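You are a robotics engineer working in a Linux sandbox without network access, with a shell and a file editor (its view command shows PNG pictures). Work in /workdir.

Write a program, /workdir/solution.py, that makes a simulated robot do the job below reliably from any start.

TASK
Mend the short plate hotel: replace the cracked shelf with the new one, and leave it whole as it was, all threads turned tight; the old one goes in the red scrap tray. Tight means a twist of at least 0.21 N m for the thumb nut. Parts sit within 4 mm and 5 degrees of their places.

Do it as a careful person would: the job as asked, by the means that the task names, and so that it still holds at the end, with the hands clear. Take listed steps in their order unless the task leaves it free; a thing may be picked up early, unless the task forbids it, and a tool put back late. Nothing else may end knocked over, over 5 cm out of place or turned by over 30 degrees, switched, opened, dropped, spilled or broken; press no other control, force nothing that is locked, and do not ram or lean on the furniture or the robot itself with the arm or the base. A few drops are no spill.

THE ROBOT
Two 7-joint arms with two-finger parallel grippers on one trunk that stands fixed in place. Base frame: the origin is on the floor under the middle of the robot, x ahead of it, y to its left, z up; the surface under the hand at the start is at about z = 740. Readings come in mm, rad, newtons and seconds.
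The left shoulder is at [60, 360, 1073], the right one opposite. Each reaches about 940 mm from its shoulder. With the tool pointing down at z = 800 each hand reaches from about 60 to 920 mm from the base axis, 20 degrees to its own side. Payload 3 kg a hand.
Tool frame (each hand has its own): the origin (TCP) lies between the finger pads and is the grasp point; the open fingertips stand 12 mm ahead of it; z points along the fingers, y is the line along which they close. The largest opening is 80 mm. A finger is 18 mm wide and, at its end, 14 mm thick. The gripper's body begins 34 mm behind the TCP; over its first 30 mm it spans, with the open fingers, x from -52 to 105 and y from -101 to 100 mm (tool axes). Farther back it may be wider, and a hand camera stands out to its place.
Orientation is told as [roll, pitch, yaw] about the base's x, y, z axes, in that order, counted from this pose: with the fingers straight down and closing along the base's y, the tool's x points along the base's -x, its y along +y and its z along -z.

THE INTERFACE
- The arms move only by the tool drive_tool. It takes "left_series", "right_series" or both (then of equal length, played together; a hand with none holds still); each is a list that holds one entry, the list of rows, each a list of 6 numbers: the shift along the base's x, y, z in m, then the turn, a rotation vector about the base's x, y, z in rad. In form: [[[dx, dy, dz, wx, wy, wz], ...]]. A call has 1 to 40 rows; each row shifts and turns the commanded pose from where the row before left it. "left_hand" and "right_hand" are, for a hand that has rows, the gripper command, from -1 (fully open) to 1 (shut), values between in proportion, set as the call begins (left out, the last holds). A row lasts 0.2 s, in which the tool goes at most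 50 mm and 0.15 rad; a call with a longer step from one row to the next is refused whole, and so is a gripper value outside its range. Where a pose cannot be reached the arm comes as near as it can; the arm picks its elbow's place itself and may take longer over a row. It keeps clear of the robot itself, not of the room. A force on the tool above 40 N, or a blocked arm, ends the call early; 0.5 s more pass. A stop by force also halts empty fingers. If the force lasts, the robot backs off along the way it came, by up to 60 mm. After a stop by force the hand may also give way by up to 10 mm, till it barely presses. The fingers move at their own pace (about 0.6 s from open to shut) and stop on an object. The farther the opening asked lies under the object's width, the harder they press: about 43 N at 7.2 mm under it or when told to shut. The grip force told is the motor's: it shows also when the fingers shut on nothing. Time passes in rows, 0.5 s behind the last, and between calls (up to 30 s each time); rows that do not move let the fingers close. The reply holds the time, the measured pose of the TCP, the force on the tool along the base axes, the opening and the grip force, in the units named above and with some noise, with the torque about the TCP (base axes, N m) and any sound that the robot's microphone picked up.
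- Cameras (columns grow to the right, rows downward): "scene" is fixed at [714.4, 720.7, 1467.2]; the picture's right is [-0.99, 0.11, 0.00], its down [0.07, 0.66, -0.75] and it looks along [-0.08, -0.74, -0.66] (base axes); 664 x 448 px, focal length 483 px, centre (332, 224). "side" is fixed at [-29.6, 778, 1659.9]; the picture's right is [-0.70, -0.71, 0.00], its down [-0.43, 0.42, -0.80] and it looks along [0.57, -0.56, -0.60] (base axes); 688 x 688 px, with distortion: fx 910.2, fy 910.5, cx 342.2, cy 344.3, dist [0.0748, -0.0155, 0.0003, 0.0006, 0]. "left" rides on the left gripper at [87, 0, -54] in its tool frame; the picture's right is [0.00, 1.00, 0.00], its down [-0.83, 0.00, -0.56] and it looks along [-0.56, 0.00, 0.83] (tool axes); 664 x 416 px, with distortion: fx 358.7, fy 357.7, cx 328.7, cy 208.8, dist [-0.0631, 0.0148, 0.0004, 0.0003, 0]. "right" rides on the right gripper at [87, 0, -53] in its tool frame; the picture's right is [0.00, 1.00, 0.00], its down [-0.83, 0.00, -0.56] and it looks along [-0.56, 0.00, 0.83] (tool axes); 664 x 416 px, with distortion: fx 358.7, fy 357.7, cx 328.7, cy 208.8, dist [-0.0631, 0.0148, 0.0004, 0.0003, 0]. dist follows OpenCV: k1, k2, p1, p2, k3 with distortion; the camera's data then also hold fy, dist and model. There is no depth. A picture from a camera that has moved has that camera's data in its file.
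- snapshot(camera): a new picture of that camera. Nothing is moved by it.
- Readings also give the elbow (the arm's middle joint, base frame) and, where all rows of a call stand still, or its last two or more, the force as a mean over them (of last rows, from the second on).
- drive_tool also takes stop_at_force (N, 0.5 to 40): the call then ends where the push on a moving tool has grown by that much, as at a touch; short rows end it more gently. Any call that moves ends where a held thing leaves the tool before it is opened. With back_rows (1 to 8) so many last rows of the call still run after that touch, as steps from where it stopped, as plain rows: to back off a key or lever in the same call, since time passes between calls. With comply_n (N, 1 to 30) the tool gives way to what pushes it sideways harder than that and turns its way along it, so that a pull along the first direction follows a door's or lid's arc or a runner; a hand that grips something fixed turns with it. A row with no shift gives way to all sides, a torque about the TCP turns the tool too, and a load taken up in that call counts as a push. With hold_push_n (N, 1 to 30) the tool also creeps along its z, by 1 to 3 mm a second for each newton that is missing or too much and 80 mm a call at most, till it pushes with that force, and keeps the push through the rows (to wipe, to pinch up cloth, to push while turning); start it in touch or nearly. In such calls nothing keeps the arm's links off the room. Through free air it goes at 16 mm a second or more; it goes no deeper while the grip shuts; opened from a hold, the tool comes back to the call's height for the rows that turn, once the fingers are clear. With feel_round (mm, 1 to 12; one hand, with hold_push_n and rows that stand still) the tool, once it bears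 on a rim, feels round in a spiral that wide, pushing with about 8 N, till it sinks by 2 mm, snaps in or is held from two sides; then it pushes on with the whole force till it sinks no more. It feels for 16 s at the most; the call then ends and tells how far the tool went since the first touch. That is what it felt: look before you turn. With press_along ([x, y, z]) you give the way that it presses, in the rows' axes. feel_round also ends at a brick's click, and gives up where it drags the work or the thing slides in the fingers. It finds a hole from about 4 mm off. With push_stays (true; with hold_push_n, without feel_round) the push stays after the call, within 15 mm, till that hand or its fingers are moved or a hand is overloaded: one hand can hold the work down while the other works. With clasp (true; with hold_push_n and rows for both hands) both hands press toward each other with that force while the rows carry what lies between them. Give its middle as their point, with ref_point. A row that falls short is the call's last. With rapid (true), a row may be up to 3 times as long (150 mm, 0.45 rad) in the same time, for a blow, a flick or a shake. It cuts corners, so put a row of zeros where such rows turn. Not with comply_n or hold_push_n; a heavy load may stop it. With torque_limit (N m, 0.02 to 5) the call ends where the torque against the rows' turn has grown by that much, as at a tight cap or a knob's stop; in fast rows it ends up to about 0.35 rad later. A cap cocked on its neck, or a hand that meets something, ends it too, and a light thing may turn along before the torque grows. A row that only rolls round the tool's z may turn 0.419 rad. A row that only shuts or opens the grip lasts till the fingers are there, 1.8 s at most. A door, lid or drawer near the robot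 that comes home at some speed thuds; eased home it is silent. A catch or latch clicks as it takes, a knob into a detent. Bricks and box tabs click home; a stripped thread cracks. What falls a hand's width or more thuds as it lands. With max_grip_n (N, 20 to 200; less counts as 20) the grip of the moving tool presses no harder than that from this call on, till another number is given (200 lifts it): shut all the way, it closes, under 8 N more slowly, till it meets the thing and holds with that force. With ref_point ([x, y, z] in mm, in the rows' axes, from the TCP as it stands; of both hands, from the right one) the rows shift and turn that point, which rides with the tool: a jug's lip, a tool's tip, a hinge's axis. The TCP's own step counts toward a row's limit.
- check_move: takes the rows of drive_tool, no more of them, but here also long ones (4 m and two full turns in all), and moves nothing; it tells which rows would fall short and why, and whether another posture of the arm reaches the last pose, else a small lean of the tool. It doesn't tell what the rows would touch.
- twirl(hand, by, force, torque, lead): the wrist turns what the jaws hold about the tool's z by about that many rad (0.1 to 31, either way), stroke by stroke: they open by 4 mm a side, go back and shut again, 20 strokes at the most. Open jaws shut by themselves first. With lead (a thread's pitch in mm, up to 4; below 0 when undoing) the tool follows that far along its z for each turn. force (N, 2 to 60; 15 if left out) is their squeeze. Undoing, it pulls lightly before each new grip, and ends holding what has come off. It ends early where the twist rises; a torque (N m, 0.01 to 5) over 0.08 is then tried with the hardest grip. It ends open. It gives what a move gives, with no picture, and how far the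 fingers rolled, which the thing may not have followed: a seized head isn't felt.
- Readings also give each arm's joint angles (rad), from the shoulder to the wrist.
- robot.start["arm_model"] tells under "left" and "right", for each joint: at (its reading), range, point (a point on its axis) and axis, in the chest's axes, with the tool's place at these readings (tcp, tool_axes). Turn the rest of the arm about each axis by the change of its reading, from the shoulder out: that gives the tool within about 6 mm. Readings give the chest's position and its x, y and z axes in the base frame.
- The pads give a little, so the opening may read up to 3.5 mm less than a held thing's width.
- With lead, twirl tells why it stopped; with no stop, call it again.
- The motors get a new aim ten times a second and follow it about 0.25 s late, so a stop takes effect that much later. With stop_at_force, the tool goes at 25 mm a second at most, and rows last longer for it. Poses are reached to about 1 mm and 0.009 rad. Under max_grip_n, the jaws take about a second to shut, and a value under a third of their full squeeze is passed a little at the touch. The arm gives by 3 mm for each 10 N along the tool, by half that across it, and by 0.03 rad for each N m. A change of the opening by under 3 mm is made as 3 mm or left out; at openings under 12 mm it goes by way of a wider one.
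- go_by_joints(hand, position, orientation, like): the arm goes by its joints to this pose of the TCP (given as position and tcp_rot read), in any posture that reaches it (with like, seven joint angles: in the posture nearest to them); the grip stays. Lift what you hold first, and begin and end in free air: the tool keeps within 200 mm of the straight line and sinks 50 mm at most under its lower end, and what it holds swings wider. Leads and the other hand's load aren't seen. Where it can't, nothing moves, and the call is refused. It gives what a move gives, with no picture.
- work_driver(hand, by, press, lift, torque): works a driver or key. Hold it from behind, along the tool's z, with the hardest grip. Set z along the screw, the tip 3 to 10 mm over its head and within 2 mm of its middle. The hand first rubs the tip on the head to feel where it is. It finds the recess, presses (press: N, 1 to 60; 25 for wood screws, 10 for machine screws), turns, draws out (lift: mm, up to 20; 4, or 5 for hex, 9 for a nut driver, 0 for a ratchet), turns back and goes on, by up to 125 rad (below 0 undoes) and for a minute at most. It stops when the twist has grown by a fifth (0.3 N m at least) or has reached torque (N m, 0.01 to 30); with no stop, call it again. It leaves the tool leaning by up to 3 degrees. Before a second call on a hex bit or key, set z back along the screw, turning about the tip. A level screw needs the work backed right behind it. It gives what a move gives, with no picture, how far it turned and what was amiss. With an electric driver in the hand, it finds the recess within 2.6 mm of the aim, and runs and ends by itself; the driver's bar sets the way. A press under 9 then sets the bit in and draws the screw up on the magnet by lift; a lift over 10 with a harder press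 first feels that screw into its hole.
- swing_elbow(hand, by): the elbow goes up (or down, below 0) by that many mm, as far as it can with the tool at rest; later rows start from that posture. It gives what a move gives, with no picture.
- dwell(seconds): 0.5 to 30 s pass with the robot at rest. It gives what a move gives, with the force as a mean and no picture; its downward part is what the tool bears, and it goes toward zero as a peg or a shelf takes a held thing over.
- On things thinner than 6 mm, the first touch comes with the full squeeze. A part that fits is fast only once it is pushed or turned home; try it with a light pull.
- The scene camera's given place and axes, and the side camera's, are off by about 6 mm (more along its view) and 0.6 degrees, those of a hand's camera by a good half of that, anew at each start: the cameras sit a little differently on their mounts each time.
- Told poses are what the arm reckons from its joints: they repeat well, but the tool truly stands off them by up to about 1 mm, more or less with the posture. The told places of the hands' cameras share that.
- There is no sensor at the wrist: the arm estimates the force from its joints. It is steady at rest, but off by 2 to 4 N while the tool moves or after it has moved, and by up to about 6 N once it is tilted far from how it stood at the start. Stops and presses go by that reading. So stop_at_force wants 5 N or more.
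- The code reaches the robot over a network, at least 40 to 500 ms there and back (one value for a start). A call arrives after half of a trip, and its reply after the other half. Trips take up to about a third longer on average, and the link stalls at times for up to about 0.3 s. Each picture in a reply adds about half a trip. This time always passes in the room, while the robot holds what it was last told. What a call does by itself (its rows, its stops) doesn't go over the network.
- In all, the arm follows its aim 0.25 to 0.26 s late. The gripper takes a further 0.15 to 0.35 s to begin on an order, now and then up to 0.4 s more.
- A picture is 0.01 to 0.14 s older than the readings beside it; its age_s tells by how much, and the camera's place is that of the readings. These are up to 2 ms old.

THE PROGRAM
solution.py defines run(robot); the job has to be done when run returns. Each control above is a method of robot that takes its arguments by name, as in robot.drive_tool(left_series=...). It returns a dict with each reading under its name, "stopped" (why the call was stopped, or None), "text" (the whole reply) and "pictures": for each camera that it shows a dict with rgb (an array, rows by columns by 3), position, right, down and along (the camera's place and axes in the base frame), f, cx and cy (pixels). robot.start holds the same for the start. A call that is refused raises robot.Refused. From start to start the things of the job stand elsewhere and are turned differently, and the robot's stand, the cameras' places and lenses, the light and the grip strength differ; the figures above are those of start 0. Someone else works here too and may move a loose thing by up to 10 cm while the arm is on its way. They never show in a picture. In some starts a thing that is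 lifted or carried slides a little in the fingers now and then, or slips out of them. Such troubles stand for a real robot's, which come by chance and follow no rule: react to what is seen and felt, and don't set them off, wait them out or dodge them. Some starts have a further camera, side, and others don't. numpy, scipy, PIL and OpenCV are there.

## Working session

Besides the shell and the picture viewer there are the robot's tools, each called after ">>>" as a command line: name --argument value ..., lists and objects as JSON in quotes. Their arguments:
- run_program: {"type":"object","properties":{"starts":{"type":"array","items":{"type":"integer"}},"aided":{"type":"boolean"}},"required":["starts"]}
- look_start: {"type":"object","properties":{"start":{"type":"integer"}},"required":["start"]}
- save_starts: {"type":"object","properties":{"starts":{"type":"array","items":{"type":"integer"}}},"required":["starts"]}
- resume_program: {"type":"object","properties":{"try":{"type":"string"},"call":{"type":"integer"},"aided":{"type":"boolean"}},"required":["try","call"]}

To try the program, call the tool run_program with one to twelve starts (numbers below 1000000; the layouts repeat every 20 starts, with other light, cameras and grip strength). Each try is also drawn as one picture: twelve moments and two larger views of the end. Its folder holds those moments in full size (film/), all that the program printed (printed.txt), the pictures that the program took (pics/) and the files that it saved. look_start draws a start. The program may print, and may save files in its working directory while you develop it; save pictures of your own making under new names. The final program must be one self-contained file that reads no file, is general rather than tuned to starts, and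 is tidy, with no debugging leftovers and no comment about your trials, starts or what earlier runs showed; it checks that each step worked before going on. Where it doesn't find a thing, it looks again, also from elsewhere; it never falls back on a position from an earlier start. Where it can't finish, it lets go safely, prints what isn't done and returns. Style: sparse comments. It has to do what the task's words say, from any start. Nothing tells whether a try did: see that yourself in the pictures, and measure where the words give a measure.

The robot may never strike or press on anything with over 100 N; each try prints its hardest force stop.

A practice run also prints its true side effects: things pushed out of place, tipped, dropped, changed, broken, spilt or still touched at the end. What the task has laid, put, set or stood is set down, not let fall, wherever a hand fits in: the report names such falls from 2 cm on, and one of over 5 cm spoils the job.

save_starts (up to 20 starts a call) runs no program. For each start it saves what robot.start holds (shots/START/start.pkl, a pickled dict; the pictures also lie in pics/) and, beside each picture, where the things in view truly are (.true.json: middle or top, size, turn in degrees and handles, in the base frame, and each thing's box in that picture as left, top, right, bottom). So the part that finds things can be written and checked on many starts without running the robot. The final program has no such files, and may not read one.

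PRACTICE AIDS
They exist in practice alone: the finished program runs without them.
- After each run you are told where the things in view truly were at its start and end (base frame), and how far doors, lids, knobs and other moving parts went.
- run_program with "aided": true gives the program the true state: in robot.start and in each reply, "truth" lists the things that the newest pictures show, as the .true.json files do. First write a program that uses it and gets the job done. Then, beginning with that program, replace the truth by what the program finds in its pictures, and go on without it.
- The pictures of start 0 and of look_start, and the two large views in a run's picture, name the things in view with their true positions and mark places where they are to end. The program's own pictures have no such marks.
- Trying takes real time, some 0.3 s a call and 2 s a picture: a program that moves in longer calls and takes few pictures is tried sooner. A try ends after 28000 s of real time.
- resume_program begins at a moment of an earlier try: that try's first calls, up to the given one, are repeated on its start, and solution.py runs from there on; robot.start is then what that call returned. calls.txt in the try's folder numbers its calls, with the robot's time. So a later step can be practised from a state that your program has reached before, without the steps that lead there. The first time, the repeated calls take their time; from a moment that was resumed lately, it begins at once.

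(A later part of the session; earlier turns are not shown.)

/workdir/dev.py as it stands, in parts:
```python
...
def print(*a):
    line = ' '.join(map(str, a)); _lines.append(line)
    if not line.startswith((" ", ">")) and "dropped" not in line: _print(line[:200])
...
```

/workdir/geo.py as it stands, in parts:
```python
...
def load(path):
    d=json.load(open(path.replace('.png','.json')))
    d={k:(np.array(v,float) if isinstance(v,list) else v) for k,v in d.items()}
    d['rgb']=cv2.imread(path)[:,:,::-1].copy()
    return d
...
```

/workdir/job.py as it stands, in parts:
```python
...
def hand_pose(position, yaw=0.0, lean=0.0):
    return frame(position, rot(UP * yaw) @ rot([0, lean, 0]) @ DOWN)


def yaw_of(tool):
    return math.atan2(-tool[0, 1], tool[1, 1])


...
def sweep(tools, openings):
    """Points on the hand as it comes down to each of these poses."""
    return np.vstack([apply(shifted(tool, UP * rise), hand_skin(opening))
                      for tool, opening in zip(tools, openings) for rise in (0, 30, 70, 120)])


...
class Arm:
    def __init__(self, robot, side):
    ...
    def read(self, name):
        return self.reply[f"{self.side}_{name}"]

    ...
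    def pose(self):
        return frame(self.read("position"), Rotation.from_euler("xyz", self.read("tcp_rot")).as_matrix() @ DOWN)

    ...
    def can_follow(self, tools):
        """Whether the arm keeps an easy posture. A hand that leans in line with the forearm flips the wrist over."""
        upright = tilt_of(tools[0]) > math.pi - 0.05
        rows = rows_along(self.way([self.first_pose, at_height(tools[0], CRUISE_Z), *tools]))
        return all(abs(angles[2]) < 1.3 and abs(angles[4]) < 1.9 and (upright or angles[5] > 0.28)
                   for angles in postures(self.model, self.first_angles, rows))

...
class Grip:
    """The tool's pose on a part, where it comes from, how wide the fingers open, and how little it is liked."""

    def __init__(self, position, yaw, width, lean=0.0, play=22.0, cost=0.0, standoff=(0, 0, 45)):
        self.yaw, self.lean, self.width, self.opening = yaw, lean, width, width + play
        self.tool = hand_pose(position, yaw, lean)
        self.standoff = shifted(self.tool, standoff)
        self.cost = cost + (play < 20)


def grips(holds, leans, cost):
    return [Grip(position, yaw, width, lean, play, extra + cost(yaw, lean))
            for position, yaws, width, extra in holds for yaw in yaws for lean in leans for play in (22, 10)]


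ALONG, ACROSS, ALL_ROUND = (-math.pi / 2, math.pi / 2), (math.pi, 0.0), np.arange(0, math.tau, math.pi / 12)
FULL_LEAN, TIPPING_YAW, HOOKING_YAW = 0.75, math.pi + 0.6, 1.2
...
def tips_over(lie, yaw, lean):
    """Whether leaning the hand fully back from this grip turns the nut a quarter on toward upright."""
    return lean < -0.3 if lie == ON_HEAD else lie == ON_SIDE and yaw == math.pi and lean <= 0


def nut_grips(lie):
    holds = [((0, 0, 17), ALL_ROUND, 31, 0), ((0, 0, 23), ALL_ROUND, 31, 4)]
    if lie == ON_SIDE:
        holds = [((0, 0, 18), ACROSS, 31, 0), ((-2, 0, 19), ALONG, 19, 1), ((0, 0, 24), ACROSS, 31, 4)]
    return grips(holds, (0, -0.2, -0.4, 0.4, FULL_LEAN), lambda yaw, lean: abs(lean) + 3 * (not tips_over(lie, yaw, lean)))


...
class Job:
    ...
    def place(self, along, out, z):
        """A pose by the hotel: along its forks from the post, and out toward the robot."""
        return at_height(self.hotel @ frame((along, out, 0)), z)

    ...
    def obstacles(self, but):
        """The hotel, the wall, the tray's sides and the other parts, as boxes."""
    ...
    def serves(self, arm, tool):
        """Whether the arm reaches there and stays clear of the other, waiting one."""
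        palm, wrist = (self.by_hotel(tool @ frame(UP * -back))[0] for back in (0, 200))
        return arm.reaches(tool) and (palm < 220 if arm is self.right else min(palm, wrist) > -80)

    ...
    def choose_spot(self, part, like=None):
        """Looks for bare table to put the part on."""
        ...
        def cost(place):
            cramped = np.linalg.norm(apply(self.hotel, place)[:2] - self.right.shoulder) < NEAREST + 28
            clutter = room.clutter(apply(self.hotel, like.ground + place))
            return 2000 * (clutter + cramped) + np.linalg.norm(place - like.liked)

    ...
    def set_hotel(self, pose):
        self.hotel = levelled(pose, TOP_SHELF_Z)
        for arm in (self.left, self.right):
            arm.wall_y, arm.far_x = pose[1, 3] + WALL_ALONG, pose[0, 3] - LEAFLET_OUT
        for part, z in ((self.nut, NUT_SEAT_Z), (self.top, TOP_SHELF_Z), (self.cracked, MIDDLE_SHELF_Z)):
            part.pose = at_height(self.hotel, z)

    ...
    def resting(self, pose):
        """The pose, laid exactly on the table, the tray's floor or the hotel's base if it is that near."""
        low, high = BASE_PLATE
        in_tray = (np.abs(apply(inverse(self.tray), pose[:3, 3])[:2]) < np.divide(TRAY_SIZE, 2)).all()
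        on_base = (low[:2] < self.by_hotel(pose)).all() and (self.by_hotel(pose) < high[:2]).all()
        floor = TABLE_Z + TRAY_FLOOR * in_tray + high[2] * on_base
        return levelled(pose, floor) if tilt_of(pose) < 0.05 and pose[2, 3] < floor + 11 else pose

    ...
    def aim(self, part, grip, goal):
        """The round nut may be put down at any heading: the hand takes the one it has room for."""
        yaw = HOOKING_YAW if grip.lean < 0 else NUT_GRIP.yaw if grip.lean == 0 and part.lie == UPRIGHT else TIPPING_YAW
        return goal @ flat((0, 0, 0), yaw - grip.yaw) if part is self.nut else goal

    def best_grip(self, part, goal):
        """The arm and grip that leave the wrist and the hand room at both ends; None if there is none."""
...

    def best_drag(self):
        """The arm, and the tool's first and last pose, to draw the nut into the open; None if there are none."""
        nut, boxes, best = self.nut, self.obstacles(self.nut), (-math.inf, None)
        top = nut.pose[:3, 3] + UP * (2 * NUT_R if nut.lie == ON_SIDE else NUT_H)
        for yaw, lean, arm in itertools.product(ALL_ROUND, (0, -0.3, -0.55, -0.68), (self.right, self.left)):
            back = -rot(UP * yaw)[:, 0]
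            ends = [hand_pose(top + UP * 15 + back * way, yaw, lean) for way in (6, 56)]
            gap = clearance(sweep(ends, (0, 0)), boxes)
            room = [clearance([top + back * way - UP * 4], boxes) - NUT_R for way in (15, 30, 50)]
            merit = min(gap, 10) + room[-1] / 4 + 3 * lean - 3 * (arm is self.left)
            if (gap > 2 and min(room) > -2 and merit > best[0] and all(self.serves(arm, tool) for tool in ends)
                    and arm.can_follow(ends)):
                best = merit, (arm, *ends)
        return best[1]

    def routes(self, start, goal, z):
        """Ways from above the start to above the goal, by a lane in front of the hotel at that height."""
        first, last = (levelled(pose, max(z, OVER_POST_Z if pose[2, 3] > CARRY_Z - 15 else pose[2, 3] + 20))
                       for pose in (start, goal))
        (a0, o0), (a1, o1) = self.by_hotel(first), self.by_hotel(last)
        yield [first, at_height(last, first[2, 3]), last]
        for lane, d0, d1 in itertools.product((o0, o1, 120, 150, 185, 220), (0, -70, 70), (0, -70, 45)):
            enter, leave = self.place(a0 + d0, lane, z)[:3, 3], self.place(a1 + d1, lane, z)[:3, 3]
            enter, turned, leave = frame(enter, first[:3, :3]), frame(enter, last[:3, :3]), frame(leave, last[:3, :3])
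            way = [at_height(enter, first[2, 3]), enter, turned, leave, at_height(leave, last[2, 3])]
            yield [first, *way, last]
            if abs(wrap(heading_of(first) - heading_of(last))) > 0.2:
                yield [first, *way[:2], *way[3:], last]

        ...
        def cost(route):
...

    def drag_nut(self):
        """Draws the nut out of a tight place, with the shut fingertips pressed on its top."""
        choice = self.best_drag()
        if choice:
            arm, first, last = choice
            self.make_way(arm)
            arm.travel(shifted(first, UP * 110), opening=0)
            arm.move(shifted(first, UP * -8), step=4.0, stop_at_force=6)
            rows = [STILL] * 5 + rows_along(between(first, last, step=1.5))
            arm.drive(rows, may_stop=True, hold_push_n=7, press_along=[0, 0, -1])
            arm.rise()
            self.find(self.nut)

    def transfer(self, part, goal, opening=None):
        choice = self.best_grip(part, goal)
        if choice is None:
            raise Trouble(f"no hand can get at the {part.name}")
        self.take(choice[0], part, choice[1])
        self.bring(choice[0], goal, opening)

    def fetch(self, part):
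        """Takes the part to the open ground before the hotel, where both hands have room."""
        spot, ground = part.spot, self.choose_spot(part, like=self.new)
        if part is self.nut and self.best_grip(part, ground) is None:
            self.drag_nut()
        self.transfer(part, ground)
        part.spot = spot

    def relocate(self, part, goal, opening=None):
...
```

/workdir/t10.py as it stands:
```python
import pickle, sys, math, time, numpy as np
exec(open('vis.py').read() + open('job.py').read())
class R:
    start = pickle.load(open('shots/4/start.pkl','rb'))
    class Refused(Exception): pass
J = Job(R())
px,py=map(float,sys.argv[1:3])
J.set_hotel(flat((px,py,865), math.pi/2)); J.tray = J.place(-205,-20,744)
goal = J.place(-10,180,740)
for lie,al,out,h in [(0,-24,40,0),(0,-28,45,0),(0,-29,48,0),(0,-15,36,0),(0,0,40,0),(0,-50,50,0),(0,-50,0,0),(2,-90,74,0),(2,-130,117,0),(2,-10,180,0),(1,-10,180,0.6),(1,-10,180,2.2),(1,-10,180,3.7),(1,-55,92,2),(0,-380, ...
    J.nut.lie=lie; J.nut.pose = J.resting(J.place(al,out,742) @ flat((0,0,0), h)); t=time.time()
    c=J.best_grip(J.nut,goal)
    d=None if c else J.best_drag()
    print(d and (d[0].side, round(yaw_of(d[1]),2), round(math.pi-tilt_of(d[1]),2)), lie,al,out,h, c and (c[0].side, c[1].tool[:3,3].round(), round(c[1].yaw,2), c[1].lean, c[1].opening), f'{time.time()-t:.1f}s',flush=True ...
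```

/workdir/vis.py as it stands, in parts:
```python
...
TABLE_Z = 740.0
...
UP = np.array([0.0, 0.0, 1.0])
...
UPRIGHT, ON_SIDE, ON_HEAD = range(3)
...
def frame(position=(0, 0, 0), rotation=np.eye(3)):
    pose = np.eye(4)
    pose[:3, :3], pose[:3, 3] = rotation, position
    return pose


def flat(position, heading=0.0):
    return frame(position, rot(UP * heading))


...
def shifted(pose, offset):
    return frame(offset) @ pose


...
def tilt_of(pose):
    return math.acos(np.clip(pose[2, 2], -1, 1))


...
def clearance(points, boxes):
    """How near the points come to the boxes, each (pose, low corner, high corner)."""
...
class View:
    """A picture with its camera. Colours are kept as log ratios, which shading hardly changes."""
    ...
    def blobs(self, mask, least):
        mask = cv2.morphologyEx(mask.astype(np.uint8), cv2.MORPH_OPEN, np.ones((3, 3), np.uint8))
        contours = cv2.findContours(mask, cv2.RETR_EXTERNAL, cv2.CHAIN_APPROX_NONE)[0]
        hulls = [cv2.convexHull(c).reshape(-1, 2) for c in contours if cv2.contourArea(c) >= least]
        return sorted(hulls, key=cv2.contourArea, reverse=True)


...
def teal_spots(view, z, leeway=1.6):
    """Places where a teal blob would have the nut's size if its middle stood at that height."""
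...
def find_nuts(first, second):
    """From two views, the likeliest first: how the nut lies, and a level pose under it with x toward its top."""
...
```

```bash
cd /workdir; f(){ n=$(grep -n "$2" runs/032_start$1/log.txt | head -1| cut -d: -f1); sed -n "$n,\$p" runs/032_start$1/log.txt | sed -e "s/999999*//g; s/000000*//g"; }; f 0 "DROP 0" | grep -E -A6 "best_drag" | cut -c1-150 | head -16;  f 0 "DROP 0" | grep "  T "; echo; f 3 "DROP 1" | grep -E "  T |best_drag"; echo; f 2 "DROP 1" | grep -E "  T |best_|match|find_near|Trying|natural|leave" | cut -c1-150; echo; f 4 "DROP 0" | grep -E "  T |best_|find_near|Trying|natural|leave|tip_nut" | cut -c1-150
```

```text
  = best_drag left [ 629.9 -127.3  784. ] yaw 0.26 tilt 0.68
    r 274 drive [ 654.7 -333.2 1070.4] y0.00 F[0.9, 0.9, -0.1] M0.06 w79.9 q-0.0,0.1,0.04 e-357  
    l 278 drive [ 630.5 -127.3  974.8] y0.26 F[0.3, 2.6, 1.0] M-0.09 w0.0 q0.6,0.2,1.68 e201 _hand=1.0 
    l 279 drive [ 629.7 -127.5  894.3] y0.26 F[0.7, 1.0, 1.2] M-0.08 w0.0 q0.7,0.2,1.80 e183 _hand=1.0 
    l 286 drive [ 630.3 -127.9  783.9] y0.26 F[0.3, 0.1, 2.5] M0.15 w0.0 q0.7,0.1,1.93 e157 force=6 ['stopped in row 31 (left hand): F changed by as m
    l 294 drive [ 583.4 -140.7  760.3] y0.26 F[4.0, 1.9, 8.2] M-0.15 w0.0 q0.8,0.1,2.03 e145 ush_n=7 along=[0, 0, -1] 
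    l 296 drive [ 583.  -140.6  972.3] y0.26 F[0.0, 0.6, 0.1] M0.11 w0.0 q0.7,0.2,1.75 e196  
--
  = best_drag left [ 633.1 -129.3  784. ] yaw 0.26 tilt 0.68
    r 325 drive [ 655.1 -334.4 1068.9] y0.00 F[0.7, 0.5, 0.6] M-0.02 w79.9 q0.0,0.0,0.05 e-355  
    l 329 drive [ 632.7 -130.1  973.6] y0.26 F[0.4, 0.3, 0.0] M-0.15 w0.0 q0.7,0.1,1.65 e191 _hand=1.0 
    l 330 drive [ 633.2 -129.4  894.3] y0.26 F[0.9, 1.0, 1.7] M0.00 w0.0 q0.7,0.1,1.77 e173 _hand=1.0 
    l 337 drive [ 634.  -129.6  784.1] y0.26 F[1.1, 1.1, 2.3] M-0.12 w0.0 q0.8,0.0,1.90 e147 force=6 ['stopped in row 31 (left hand): F changed by as 
    l 346 drive [ 587.7 -142.9  760. ] y0.26 F[4.2, 2.6, 6.5] M-0.04 w0.0 q0.8,-0.0,1.99 e135 ush_n=7 along=[0, 0, -1] 
    l 348 drive [ 586.5 -142.5  972.8] y0.26 F[1.4, 1.3, 1.4] M-0.26 w0.0 q0.8,0.1,1.73 e188  
--
      T thumb nut [636.0, -127.0, 759.0] 89.0 0
      T thumb nut [639.0, -129.0, 759.0] 86.0 0
      T thumb nut [640.0, -133.0, 759.0] 80.0 0
      T thumb nut [643.0, -133.0, 762.0] 84.0 13

      T thumb nut [537.0, -229.0, 759.0] 112.0 0
  = best_drag left [ 530.3 -230.9  784. ] yaw 0.26 tilt 0.68
      T thumb nut [538.0, -227.0, 759.0] 115.0 0
  = best_drag left [ 531.6 -229.2  784. ] yaw 0.26 tilt 0.68
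      T thumb nut [536.0, -226.0, 759.0] 119.0 0
  = best_drag left [ 530.  -228.2  784. ] yaw 0.26 tilt 0.68
      T thumb nut [515.0, -225.0, 758.0] 98.0 105

Trying to recover: dropped.
      T thumb nut [581.0, -131.0, 759.0] -31.0 0
  = find_near True lie 0 [ 580.9 -131.   750. ] h90.0 t0.0
  = best_drag left [ 575.1 -132.6  784. ] yaw 0.26 tilt 0.68
      T thumb nut [567.0, -140.0, 755.0] -42.0 48
  = find_near True lie 0 [ 565.6 -140.8  740. ] h90.0 t0.0
  = best_grip left [ 0.  0. 23.] yaw 5.76 lean -0.2 open 53
  = match thumb nut [ 566.6 -134.7  740.2] h90.0 t0.4 share 0.39 moved [ 6.1 -1.   0.2]
  = match thumb nut [ 566.8 -134.4  739.8] h90.0 t0.5 share 0.39 moved [ 6.4 -1.2 -0.2]
  = match thumb nut [ 564.  -140.8  744.5] h90.0 t2.5 share 0.33 moved [0.1 1.6 4.5]
> leave left  
      T thumb nut [444.0, -113.0, 755.0] 56.0 48
  = match thumb nut [ 436.6 -114.3  737.5] h-171.3 t0.2 share 0.34 moved [ 8.  -1.6 -2.5]
  = match thumb nut [ 436.5 -114.2  737.4] h-171.3 t0.2 share 0.33 moved [ 8.1 -1.7 -2.6]
Trying to recover: the thumb nut doesn't lie where it was put.
  = find_near True lie 0 [ 445.9 -114.8  740. ] h90.0 t0.0
  = match thumb nut [ 456.6 -116.1  732.7] h90.0 t0.3 share 0.26 moved [ -1.3 -10.7  -7.3]
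  = match thumb nut [ 457.3 -116.   732. ] h90.0 t0.5 share 0.27 moved [ -1.2 -11.4  -8. ]
natural the thumb nut is not where it was
Trying to recover: dropped.
  = find_near True lie 0 [ 444.9 -114.8  740. ] h90.0 t0.0
  = match thumb nut [ 456.8 -116.9  733.6] h90.0 t0.5 share 0.27 moved [ -2.1 -11.9  -6.4]
  = match thumb nut [ 457.4 -116.7  733.1] h90.0 t0.4 share 0.28 moved [ -2.  -12.5  -6.9]
natural the thumb nut is not where it was
Trying to recover: dropped.
  = find_near True lie 0 [ 444.7 -114.8  740. ] h90.0 t0.0

Trying to recover: dropped.
      T thumb nut [509.0, -137.0, 756.0] 104.0 90
  = find_near True lie 1 [ 506.  -137.2  740. ] h-159.5 t0.0
  = best_grip left [ 0.  0. 18.] yaw 3.14 lean -0.2 open 41
  = best_grip left [ 0.  0. 18.] yaw 3.14 lean -0.2 open 41
> tip_nut left
      T thumb nut [392.0, -120.0, 756.0] -112.0 90
  = find_near True lie 1 [ 393.8 -122.   740. ] h-27.7 t0.0
  = best_grip right [ 0.  0. 18.] yaw 3.14 lean -0.2 open 53
  = best_grip right [ 0.  0. 18.] yaw 3.14 lean -0.2 open 53
> tip_nut right
      T thumb nut [401.0, -125.0, 749.0] 47.0 0
  = find_near True lie 0 [ 400.5 -125.2  740. ] h90.3 t0.0
  = best_grip right [ 0.  0. 17.] yaw 0.00 lean 0 open 53
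  = best_grip right [ 0.  0. 17.] yaw 0.00 lean 0 open 53
      T thumb nut [401.0, -125.0, 750.0] 47.0 0
> leave right  
natural the thumb nut slipped out of the fingers
Trying to recover: dropped.
      T thumb nut [493.0, -335.0, 749.0] -1.0 180
  = find_near True lie 2 [ 492.  -334.7  740. ] h90.3 t0.0
  = best_grip right [ 0.  0. 17.] yaw 1.57 lean -0.4 open 53
  = best_grip right [ 0.  0. 17.] yaw 1.57 lean -0.4 open 53
      T thumb nut [493.0, -334.0, 750.0] -1.0 180
> tip_nut right
Trying to recover: the thumb nut slipped out of the fingers.
      T thumb nut [346.0, -182.0, 749.0] 160.0 180
  = find_near False lie 2 [ 388.  -118.7  796.7] h-59.0 t23.5
  = find_near False lie 2 [ 388.  -118.7  796.7] h-59.0 t23.5
  = find_near False lie 2 [ 388.  -118.7  796.7] h-59.0 t23.5
  = find_near False lie 2 [ 388.  -118.7  796.7] h-59.0 t23.5
  = find_near False lie 2 [ 388.  -118.7  796.7] h-59.0 t23.5
  = find_near False lie 2 [ 388.  -118.7  796.7] h-59.0 t23.5
  = find_near False lie 2 [ 388.  -118.7  796.7] h-59.0 t23.5
  = find_near False lie 2 [ 388.  -118.7  796.7] h-59.0 t23.5
  = find_near False lie 2 [ 388.  -118.7  796.7] h-59.0 t23.5
  = find_near False lie 2 [ 388.  -118.7  796.7] h-59.0 t23.5
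  = find_near False lie 2 [ 388.  -118.7  796.7] h-59.0 t23.5
Trying to recover: the thumb nut is not to be seen.
  = find_near False lie 2 [ 388.  -118.7  796.7] h-59.0 t23.5
  = find_near False lie 2 [ 388.  -118.7  796.7] h-59.0 t23.5
  = find_near False lie 2 [ 388.  -118.7  796.7] h-59.0 t23.5
  = find_near False lie 2 [ 388.  -118.7  796.7] h-59.0 t23.5
  = find_near False lie 2 [ 388.  -118.7  796.7] h-59.0 t23.5
  = find_near False lie 2 [ 388.  -118.7  796.7] h-59.0 t23.5
  = find_near False lie 2 [ 388.  -118.7  796.7] h-59.0 t23.5
  = find_near False lie 2 [ 388.  -118.7  796.7] h-59.0 t23.5
  = find_near False lie 2 [ 388.  -118.7  796.7] h-59.0 t23.5
  = find_near False lie 2 [ 388.  -118.7  796.7] h-59.0 t23.5
  = find_near False lie 2 [ 388.  -118.7  796.7] h-59.0 t23.5
Trying to recover: the thumb nut is not to be seen.
```

```bash
cd /workdir; python3 - <<'P'
import re
s=open('job.py').read()
a=s.index("    def best_drag(self):"); b=s.index("    def routes(self")
s=s[:a]+s[b:]
a=s.index("    def drag_nut(self):"); b=s.index("    def transfer(self")
s=s[:a]+s[b:]
s=s.replace("""        spot, ground = part.spot, self.choose_spot(part, like=self.new)
        if part is self.nut and self.best_grip(part, ground) is None:
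            self.drag_nut()
        self.transfer(part, ground)
        part.spot = spot
""","""        spot = part.spot
        self.transfer(part, self.choose_spot(part, like=self.new))
        part.spot = spot
""")
s=s.replace("""    def __init__(self, position, yaw, width, lean=0.0, play=22.0, cost=0.0, standoff=(0, 0, 45)):
        self.yaw, self.lean, self.width, self.opening = yaw, lean, width, width + play
        self.tool = hand_pose(position, yaw, lean)
        self.standoff = shifted(self.tool, standoff)
        self.cost = cost + (play < 20)


def grips(holds, leans, cost):
    return [Grip(position, yaw, width, lean, play, extra + cost(yaw, lean))
            for position, yaws, width, extra in holds for yaw in yaws for lean in leans for play in (22, 10)]
""","""    def __init__(self, position, yaw, width, lean=0.0, play=22.0, cost=0.0, back=0.0, standoff=(0, 0, 45)):
        self.yaw, self.lean, self.width, self.opening = yaw, lean, width, width + play
        self.tool = hand_pose(position, yaw, lean) @ frame(UP * -back)
        self.standoff = shifted(self.tool, standoff)
        self.cost = cost + (play < 20) + back / 2


def grips(holds, leans, cost, backs=(0,)):
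    return [Grip(position, yaw, width, lean, play, extra + cost(yaw, lean), back)
            for position, yaws, width, extra in holds for yaw, lean, play, back in itertools.product(yaws, leans, (22, 10), backs)]
""")
s=s.replace("""    holds = [((0, 0, 17), ALL_ROUND, 31, 0), ((0, 0, 23), ALL_ROUND, 31, 4)]
    if lie == ON_SIDE:
        holds = [((0, 0, 18), ACROSS, 31, 0), ((-2, 0, 19), ALONG, 19, 1), ((0, 0, 24), ACROSS, 31, 4)]
    return grips(holds, (0, -0.2, -0.4, 0.4, FULL_LEAN), lambda yaw, lean: abs(lean) + 3 * (not tips_over(lie, yaw, lean)))
""","""    holds = [((0, 0, 17), ALL_ROUND, 31, 0)]
    if lie == ON_SIDE:
        holds = [((0, 0, 18), ACROSS, 31, 0), ((-2, 0, 19), ALONG, 19, 1)]
    return grips(holds, (0, -0.2, -0.4, -0.55, -0.66, 0.4, FULL_LEAN),
                 lambda yaw, lean: abs(lean) + 3 * (not tips_over(lie, yaw, lean)), backs=(0, 7))
""")
open('job.py','w').write(s)
s=open('dev.py').read()
s='\n'.join(l for l in s.split('\n') if 'drag' not in l)
open('dev.py','w').write(s)
s=open('t10.py').read()
s=s.replace("    d=None if c else J.best_drag()\n","").replace("d and (d[0].side, round(yaw_of(d[1]),2), round(math.pi-tilt_of(d[1]),2)), ","").replace("round(c[1].yaw,2)","round(float(c[1].yaw),2)")
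open('t10.py','w').write(s)
P
python3 t10.py 575 -205 > /tmp/a.txt & python3 t10.py 725 -105 > /tmp/b.txt; wait; cat /tmp/a.txt; echo; cat /tmp/b.txt; ls runs/032_start4/pics | tail -60 | head -12; grep -n "346.0" runs/032_start4/log.txt
```

```text
0 -24 40 0 None 7.0s
0 -28 45 0 None 6.8s
0 -29 48 0 ('right', array([-3.,  1., 23.]), 6.02, -0.4, 53) 7.0s
0 -15 36 0 None 6.8s
0 0 40 0 None 6.6s
0 -50 50 0 ('right', array([-3.,  0., 23.]), 3.14, 0.4, 53) 6.9s
0 -50 0 0 None 6.8s
2 -90 74 0 ('right', array([ 0.,  0., 17.]), 4.71, 0, 53) 4.2s
2 -130 117 0 ('right', array([ 0.,  0., 17.]), 5.76, -0.4, 53) 1.3s
2 -10 180 0 ('right', array([ 0.,  0., 17.]), 0.26, -0.4, 53) 0.5s
1 -10 180 0.6 ('right', array([ 0.,  0., 18.]), 3.14, 0, 53) 0.0s
1 -10 180 2.2 ('right', array([ 0.,  0., 18.]), 3.14, 0, 53) 0.0s
1 -10 180 3.7 ('right', array([ 0.,  0., 18.]), 3.14, 0, 53) 0.0s
1 -55 92 2 ('right', array([ 0.,  0., 18.]), 3.14, 0, 53) 0.1s
0 -380 150 0 None 6.8s
0 100 80 0 None 6.4s
0 100 70 0 None 6.5s
0 100 -70 0 None 6.6s
0 -400 150 0 None 6.6s
0 -105 30 0 None 6.9s
1 -105 0 0 ('right', array([ 0.,  0., 18.]), 0.0, 0, 41) 0.6s
0 -60 -50 0 ('right', array([ 0.,  0., 17.]), 0.0, -0.4, 53) 3.4s

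0 -24 40 0 None 6.9s
0 -28 45 0 None 6.8s
0 -29 48 0 ('right', array([-3.,  1., 23.]), 6.02, -0.4, 53) 6.8s
0 -15 36 0 None 6.7s
0 0 40 0 None 6.6s
0 -50 50 0 ('right', array([-1.,  0., 24.]), 0.0, -0.2, 53) 6.3s
0 -50 0 0 None 6.8s
2 -90 74 0 ('right', array([ 0.,  0., 17.]), 1.57, 0, 53) 4.2s
2 -130 117 0 ('right', array([ 0.,  0., 17.]), 6.02, -0.4, 53) 1.6s
2 -10 180 0 ('right', array([ 0.,  0., 17.]), 1.57, -0.4, 53) 0.6s
1 -10 180 0.6 ('right', array([ 0.,  0., 18.]), 3.14, 0, 53) 0.0s
1 -10 180 2.2 ('right', array([ 0.,  0., 18.]), 3.14, 0, 53) 0.0s
1 -10 180 3.7 ('right', array([ 0.,  0., 18.]), 3.14, 0, 53) 0.0s
1 -55 92 2 ('right', array([ 0.,  0., 18.]), 3.14, 0, 53) 0.1s
0 -380 150 0 None 6.9s
0 100 80 0 None 6.5s
0 100 70 0 None 6.6s
0 100 -70 0 None 6.6s
0 -400 150 0 None 6.6s
0 -105 30 0 None 6.9s
1 -105 0 0 ('right', array([ 0.,  0., 18.]), 0.0, 0, 41) 0.6s
0 -60 -50 0 ('right', array([ 0.,  0., 17.]), 0.0, -0.2, 53) 3.4s
227_right.json
227_right.png
229_right.json
229_right.png
232_left.json
232_left.png
234_left.json
234_left.png
237_left.json
237_left.png
239_left.json
239_left.png
238:      T thumb nut [346.0, -182.0, 749.0] 160.0 180
```

```bash
cd /workdir; cat > t15.py <<'P'
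import pickle, sys, math, time, numpy as np
exec(open('vis.py').read() + open('job.py').read())
class R:
    start = pickle.load(open('shots/4/start.pkl','rb'))
    class Refused(Exception): pass
J = Job(R())
J.set_hotel(flat((675,-105,865), math.pi/2)); J.tray = J.place(-205,-20,744)
goal = J.place(-10,180,740); part=J.nut
part.pose = J.resting(J.place(-24,39,742)); boxes=J.obstacles(part)
for back in (7,9):
  for lean in (-0.55,-0.66):
    for yaw in (4.45,4.71,4.97,5.24,5.5):
        grip=Grip((0,0,17),yaw,31,lean,10,0,back)
        ends=[part.pose@grip.tool, J.aim(part,grip,goal)@grip.tool]
        pts=[sweep([e],(o,)) for e,o in zip(ends,(grip.opening,41))]
        print(back,lean,yaw,[round(clearance(p,boxes),1) for p in pts],[round(p[:,2].min()-740,1) for p in pts],[(all(J.serves(a,t) for t in ends), a.can_follow(ends)) for a in (J.right,J.left)])
P
python3 t15.py; sed -n 225,262p runs/032_start4/log.txt | cut -c1-150
```

```text
7 -0.55 4.45 [0.0, 0.0] [np.float64(14.7), np.float64(4.7)] [(True, False), (True, False)]
7 -0.55 4.71 [0.0, 0.0] [np.float64(14.7), np.float64(4.7)] [(True, False), (True, False)]
7 -0.55 4.97 [0.8, 0.0] [np.float64(14.7), np.float64(4.7)] [(True, False), (True, False)]
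7 -0.55 5.24 [0.0, 0.0] [np.float64(14.7), np.float64(4.7)] [(True, False), (True, False)]
7 -0.55 5.5 [1.2, 0.0] [np.float64(14.7), np.float64(4.7)] [(True, False), (False, False)]
7 -0.66 4.45 [0.0, 0.0] [np.float64(3.8), np.float64(-6.2)] [(True, False), (True, False)]
7 -0.66 4.71 [0.0, 0.0] [np.float64(3.8), np.float64(-6.2)] [(True, False), (True, False)]
7 -0.66 4.97 [6.6, 0.0] [np.float64(3.8), np.float64(-6.2)] [(True, False), (True, False)]
7 -0.66 5.24 [5.8, 0.0] [np.float64(3.8), np.float64(-6.2)] [(True, False), (False, False)]
7 -0.66 5.5 [6.2, 0.0] [np.float64(3.8), np.float64(-6.2)] [(True, False), (False, False)]
9 -0.55 4.45 [0.0, 0.0] [np.float64(16.4), np.float64(6.4)] [(True, False), (True, False)]
9 -0.55 4.71 [0.0, 0.0] [np.float64(16.4), np.float64(6.4)] [(True, False), (True, False)]
9 -0.55 4.97 [1.8, 0.0] [np.float64(16.4), np.float64(6.4)] [(True, False), (True, False)]
9 -0.55 5.24 [0.2, 0.0] [np.float64(16.4), np.float64(6.4)] [(True, False), (True, False)]
9 -0.55 5.5 [1.9, 0.0] [np.float64(16.4), np.float64(6.4)] [(True, False), (False, False)]
9 -0.66 4.45 [0.0, 0.0] [np.float64(5.4), np.float64(-4.6)] [(True, False), (True, False)]
9 -0.66 4.71 [0.0, 0.0] [np.float64(5.4), np.float64(-4.6)] [(True, False), (True, False)]
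9 -0.66 4.97 [8.2, 0.0] [np.float64(5.4), np.float64(-4.6)] [(True, False), (True, False)]
9 -0.66 5.24 [7.1, 0.0] [np.float64(5.4), np.float64(-4.6)] [(True, False), (False, False)]
9 -0.66 5.5 [7.0, 0.0] [np.float64(5.4), np.float64(-4.6)] [(True, False), (False, False)]
    r 451 drive [ 393.6 -114.6  811.7] y2.78 F[-0.8, -1.0, 0.5] M0.05 w31.1 q0.4,0.2,-2.62 e-286  
> tip_nut right
    r 452 drive [ 394.3 -114.6  812.5] y2.78 F[-3.5, 0.1, 0.7] M0.13 w31.1 q0.6,0.0,-2.15 e-275  
    r 456 drive [ 394.2 -115.4  812.1] y0.54 F[-1.8, 0.2, -0.5] M0.15 w0.0 q1.1,-0.4,-0.13 e-250  ['stopped in row 17 : the held thing left the tool; 
Trying to recover: the thumb nut slipped out of the fingers.
> let_go
    r 458 drive [ 394.2 -115.7  811.9] y0.54 F[-1.5, 1.7, 0.2] M0.13 w45.5 q1.1,-0.4,-0.13 e-250 _hand=-0.15 
    r 459 drive [ 394.2 -115.6  811.9] y0.54 F[-1.4, 1.6, 0.3] M0.13 w45.5 q1.1,-0.4,-0.13 e-250 _hand=-0.15 
    r 460 drive [ 394.7 -116.   974.6] y0.54 F[-2.2, 1.6, -0.1] M0.03 w45.5 q1.1,-0.4,0.21 e-391  
> find thumb nut
    r 462 drive [ 559.6 -259.4 1070. ] y0.00 F[-2.6, 1.3, 0.6] M0.06 w45.5 q0.8,-0.6,0.26 e-373  
    r 464 go_by [ 559.8 -260.4 1070.2] y-0.00 F[-1.6, -0.5, 0.9] M0.04 w45.5 q0.2,-0.0,0.20 e-352 ition=[560.0, -260.0, 1070.0] ation=[0.0, 0.0, 0.0] 
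    r 466 drive [ 407.6 -163.4  974.3] y0.00 F[-1.1, 0.4, 0.8] M0.17 w79.6 q0.4,0.1,0.33 e-334 _hand=-1.0 
      T thumb nut [346.0, -182.0, 749.0] 160.0 180
    r 468 drive [389.  -74.  974.3] y0.00 F[-0.1, -0.7, -0.1] M0.13 w79.6 q0.4,0.3,0.66 e-333 _hand=-1.0 
  = find_near False lie 2 [ 388.  -118.7  796.7] h-59.0 t23.5
  = candidates ['[542.6 433.1 752. ] h0.0 t0.0', '[617.2 433.3 752. ] h0.0 t0.0', '[543.5 504.2 752. ] h0.0 t0.0', '[617.6 503.6 752. ] h0.0 t0.0']
  = candidates ['[885.   35.3 752. ] h0.0 t0.0', '[934.4  -0.7 752. ] h0.0 t0.0', '[542.1 423.3 752. ] h0.0 t0.0', '[615.4 418.7 752. ] h0.0 t0.0', '[
    r 471 drive [ 400.7 -151.3  974.9] y-0.01 F[-1.0, -0.2, 0.1] M0.09 w79.6 q0.4,0.1,0.35 e-331 _hand=-1.0 
    r 473 drive [374.7 -60.1 974.5] y0.00 F[-1.4, -2.0, -0.6] M0.05 w79.6 q0.5,0.3,0.70 e-332 _hand=-1.0 
  = find_near False lie 2 [ 388.  -118.7  796.7] h-59.0 t23.5
    r 475 drive [ 484.1 -150.2  974.6] y0.00 F[-1.7, 1.7, -0.3] M0.09 w79.6 q0.3,0.1,0.45 e-332 _hand=-1.0 
    r 477 drive [574.3 -59.3 974. ] y0.00 F[-3.6, -2.5, 1.1] M0.10 w79.6 q0.4,0.2,0.56 e-291 _hand=-1.0 
  = find_near False lie 2 [ 388.  -118.7  796.7] h-59.0 t23.5
    r 480 drive [ 459.2 -381.   975.4] y-0.01 F[-1.0, -0.4, 0.6] M-0.01 w79.6 q0.0,-0.1,-0.03 e-363 _hand=-1.0 
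    r 482 drive [ 453.8 -291.1  974.3] y-0.00 F[-0.3, -0.1, 0.3] M0.15 w79.6 q0.1,0.0,0.13 e-352 _hand=-1.0 
  = find_near False lie 2 [ 388.  -118.7  796.7] h-59.0 t23.5
    r 484 drive [ 555.9 -334.2 1069.8] y0.01 F[-1.5, 2.5, -0.9] M0.11 w79.6 q0.1,-0.0,0.04 e-359  
    l 486 drive [344.4  78.8 974.5] y-0.00 F[0.9, -1.8, 0.5] M-0.17 w79.7 q0.4,0.3,0.54 e331 _hand=-1.0 
    l 488 drive [412.1 169.5 974.6] y-0.00 F[-0.1, -1.4, 2.9] M-0.10 w79.7 q0.3,0.2,0.36 e341 _hand=-1.0 
  = find_near False lie 2 [ 388.  -118.7  796.7] h-59.0 t23.5
    l 491 drive [ 441.7  454.8 1069.8] y0.01 F[0.9, -1.5, 2.7] M-0.06 w79.7 q-0.0,-0.2,-0.16 e371  
    r 492 drive [ 485.2 -380.1  974.9] y-0.00 F[-2.0, 0.4, 0.3] M0.06 w79.6 q0.0,-0.1,-0.03 e-365 _hand=-1.0 
    r 494 drive [ 575.2 -289.2  974.7] y-0.00 F[-1.6, 1.1, -0.6] M0.10 w79.6 q0.1,0.0,0.14 e-347 _hand=-1.0 
  = find_near False lie 2 [ 388.  -118.7  796.7] h-59.0 t23.5
    r 496 drive [ 554.8 -335.2 1069.9] y0.01 F[-1.7, 0.4, -0.4] M0.08 w79.6 q0.1,-0.0,0.04 e-359  
    l 499 drive [483.1  79.6 974.6] y-0.00 F[0.3, 0.5, 1.0] M0.01 w79.7 q0.3,0.3,0.59 e314 _hand=-1.0 
    l 501 drive [573.1 170.8 974.6] y-0.00 F[1.3, 1.0, 2.4] M-0.12 w79.7 q0.1,0.2,0.37 e326 _hand=-1.0 
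```

```bash
cd /workdir; grep -n "snapshot" runs/032_start4/calls.txt | awk '{print}' | sed -n 1,200p | awk -F'[ :]+' '{print}' | grep -E " 46[5-9]| 47[0-4]" | cut -c1-100; ls runs/032_start4/pics | grep png | tr '\n' ' '; cat mont.py | head -20
```

```text
167:167 466.5 s snapshot
169:169 468.5 s snapshot
170:170 468.8 s snapshot
171:171 469.2 s snapshot
173:173 471.2 s snapshot
175:175 473.2 s snapshot
000_left.png 000_right.png 000_scene.png 000_side.png 001_right.png 004_right.png 007_right.png 009_right.png 012_right.png 016_right.png 018_right.png 038_right.png 041_right.png 046_right.png 048_right.png 055_right.png 062_right.png 064_right.png 066_right.png 076_left.png 095_right.png 097_right.png 099_right.png 107_right.png 126_right.png 128_right.png 130_right.png 133_right.png 138_right.png 147_right.png 149_right.png 154_right.png 163_right.png 165_right.png 167_right.png 175_right.png 188_right.png 190_right.png 191_scene.png 192_side.png 194_right.png 196_right.png 198_right.png 200_right.png 202_right.png 204_right.png 207_left.png 209_left.png 212_right.png 215_right.png 218_left.png 220_left.png 223_right.png 225_right.png 227_right.png 229_right.png 232_left.png 234_left.png 237_left.png 239_left.png 242_right.png 244_right.png 245_scene.png 246_side.png 248_right.png 250_right.png 252_right.png 254_right.png 256_right.png 258_right.png 261_left.png 263_left.png 266_right.png 268_right.png 272_left.png 274_left.png 277_right.png 279_right.png 281_right.png 283_right.png 286_left.png 288_left.png 290_left.png 292_left.png import sys,cv2,numpy as np
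def mont(files,out,cols=3,w=664,labels=None):
    ims=[]
    for i,f in enumerate(files):
        im=cv2.imread(f) if isinstance(f,str) else f
        s=w/im.shape[1]
        im=cv2.resize(im,None,fx=s,fy=s,interpolation=cv2.INTER_AREA if s<1 else cv2.INTER_CUBIC)
        lab=labels[i] if labels else (f[-28:] if isinstance(f,str) else str(i))
        cv2.putText(im,lab,(4,14),0,0.5,(0,255,255),1)
        ims.append(im)
    h=max(i.shape[0] for i in ims)
    rows=(len(ims)+cols-1)//cols
    M=np.zeros((rows*h,cols*w,3),np.uint8)
    for i,im in enumerate(ims):
        M[(i//cols)*h:(i//cols)*h+im.shape[0],(i%cols)*w:(i%cols)*w+im.shape[1]]=im[:,:w]
    cv2.imwrite(out,M)
if __name__=='__main__':
    mont(sys.argv[4:],sys.argv[1],int(sys.argv[2]),int(sys.argv[3]))
```

```bash
cd /workdir; python3 mont.py v/m.png 2 500 runs/032_start4/pics/167_right.png runs/032_start4/pics/175_right.png; python3 - <<'P'
import json
for n in ('165','167','175'):
    j=json.load(open(f'/workdir/runs/032_start4/pics/{n}_right.json')); print(n,j['position'],j['along'])
P
```

```text
165 [377.7, -355.8, 1029.1] [0.5616, 0.0028, -0.8275]
167 [362.3, -174.9, 1157.1] [0.1192, -0.0079, -0.9928]
175 [592.3, -333.4, 772.1] [-0.844, -0.0054, -0.5362]
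```

View /workdir/v/m.png

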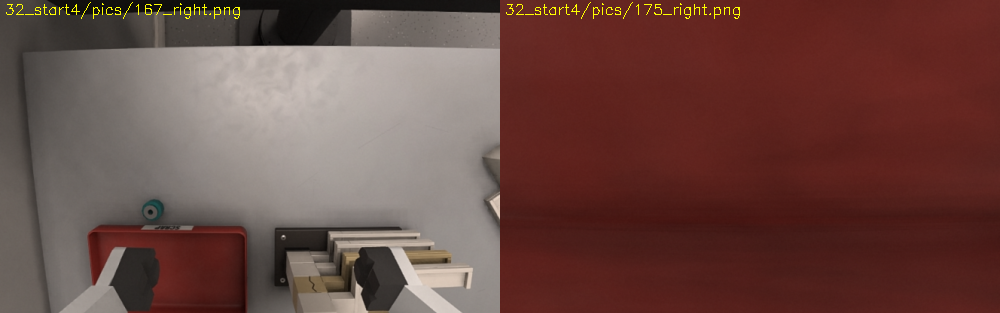

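```bash
cd /workdir; python3 mont.py v/m.png 2 500 runs/032_start4/pics/188_right.png runs/032_start4/pics/190_right.png; cat > t16.py <<'P'
import json,sys,numpy as np
from PIL import Image
exec(open('vis.py').read())
def load(p):
    j=json.load(open(p+'.json')); j['rgb']=np.array(Image.open(p+'.png').convert('RGB')); return View(j)
if __name__=='__main__':
    vs=[load(p) for p in sys.argv[1:3]]
    for v in vs: print(v.eye, [s.round() for s in teal_spots(v,TABLE_Z+60,2.2)])
    print([(l,p[:3,3].round()) for l,p in find_nuts(*vs)[:3]])
P
python3 t16.py runs/032_start4/pics/188_right runs/032_start4/pics/190_right
```

```text
[ 351.9 -163.5 1060.1] []
[ 302.2  -74.  1028.6] [array([ 342., -159.,  800.])]
[]
```

View /workdir/v/m.png

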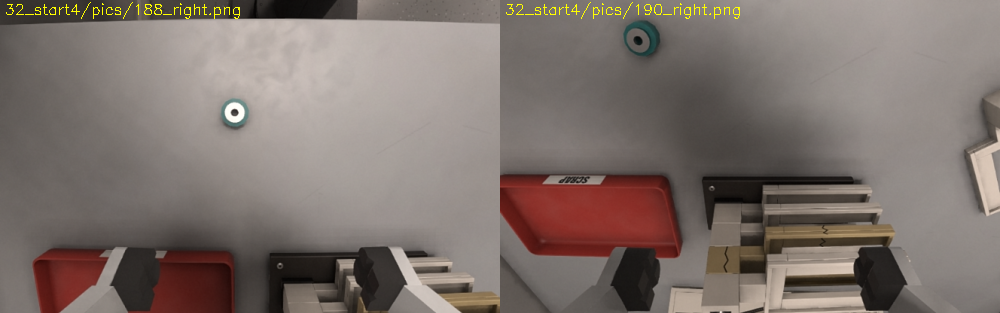

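```bash
cd /workdir; cat > t17.py <<'P'
exec(open('t16.py').read().replace("__name__=='__main__'","False"))
v=load('runs/032_start4/pics/188_right'); t=v.teal-np.median(v.teal)
np.set_printoptions(linewidth=200,precision=2,suppress=True)
print((t[128:172:3,290:335:3]*100).astype(int))
import glob
for th in (0.3,0.2,0.15,0.12):
    n=0;tot=0
    for p in sorted(glob.glob('runs/02[57]_start*/pics/*_right.png'))[::12]:
        w=load(p[:-4]); tot+=1; n+=len(w.blobs(w.teal>np.median(w.teal)+th,30))
    print(th,n,tot)
P
python3 t17.py
```

```text
[[ 0  0  0  0  0  0  0  0  0  0  0  0  0  0  0]
 [ 0  0  0  0  1  9 19 19 14 13  4  0  0  0  0]
 [ 0  0  0  7 21 28 27 23 25 28 24  9  0  0  0]
 [ 0  0  5 26 27 11  6  6  6 11 25 27 11  0  0]
 [ 0  1 21 28  8  5  5  5  5  5  8 25 26  3  0]
 [ 0  7 31 14  5  5  5  4  5  5  5 11 29 12  0]
 [ 0 11 30  7  5  5  0 -2 -1  5  5  6 26 21  1]
 [ 0 12 30  6  5  4  0  0 -1  4  5  6 25 22  1]
 [ 0 13 33  7  4  5  0 -1  0  5  5  6 28 18  0]
 [ 0  6 32 15  4  4  4  4  5  5  5 11 32 15  0]
 [ 0  1 22 30  7  3  3  4  4  5  8 29 27  4  0]
 [ 0  0  6 28 30 13  6  5  6 11 31 34 11  0  0]
 [ 0  0  0  7 27 36 34 30 32 36 31 16  1  0  0]
 [ 0  0  0  0  3 14 22 25 26 18  5  0  0  0  0]
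 [ 0  0  0  0  0  0  0  0  0  0  0  0  0  0  0]]
0.3 41 25
0.2 43 25
0.15 44 25
0.12 47 25
```

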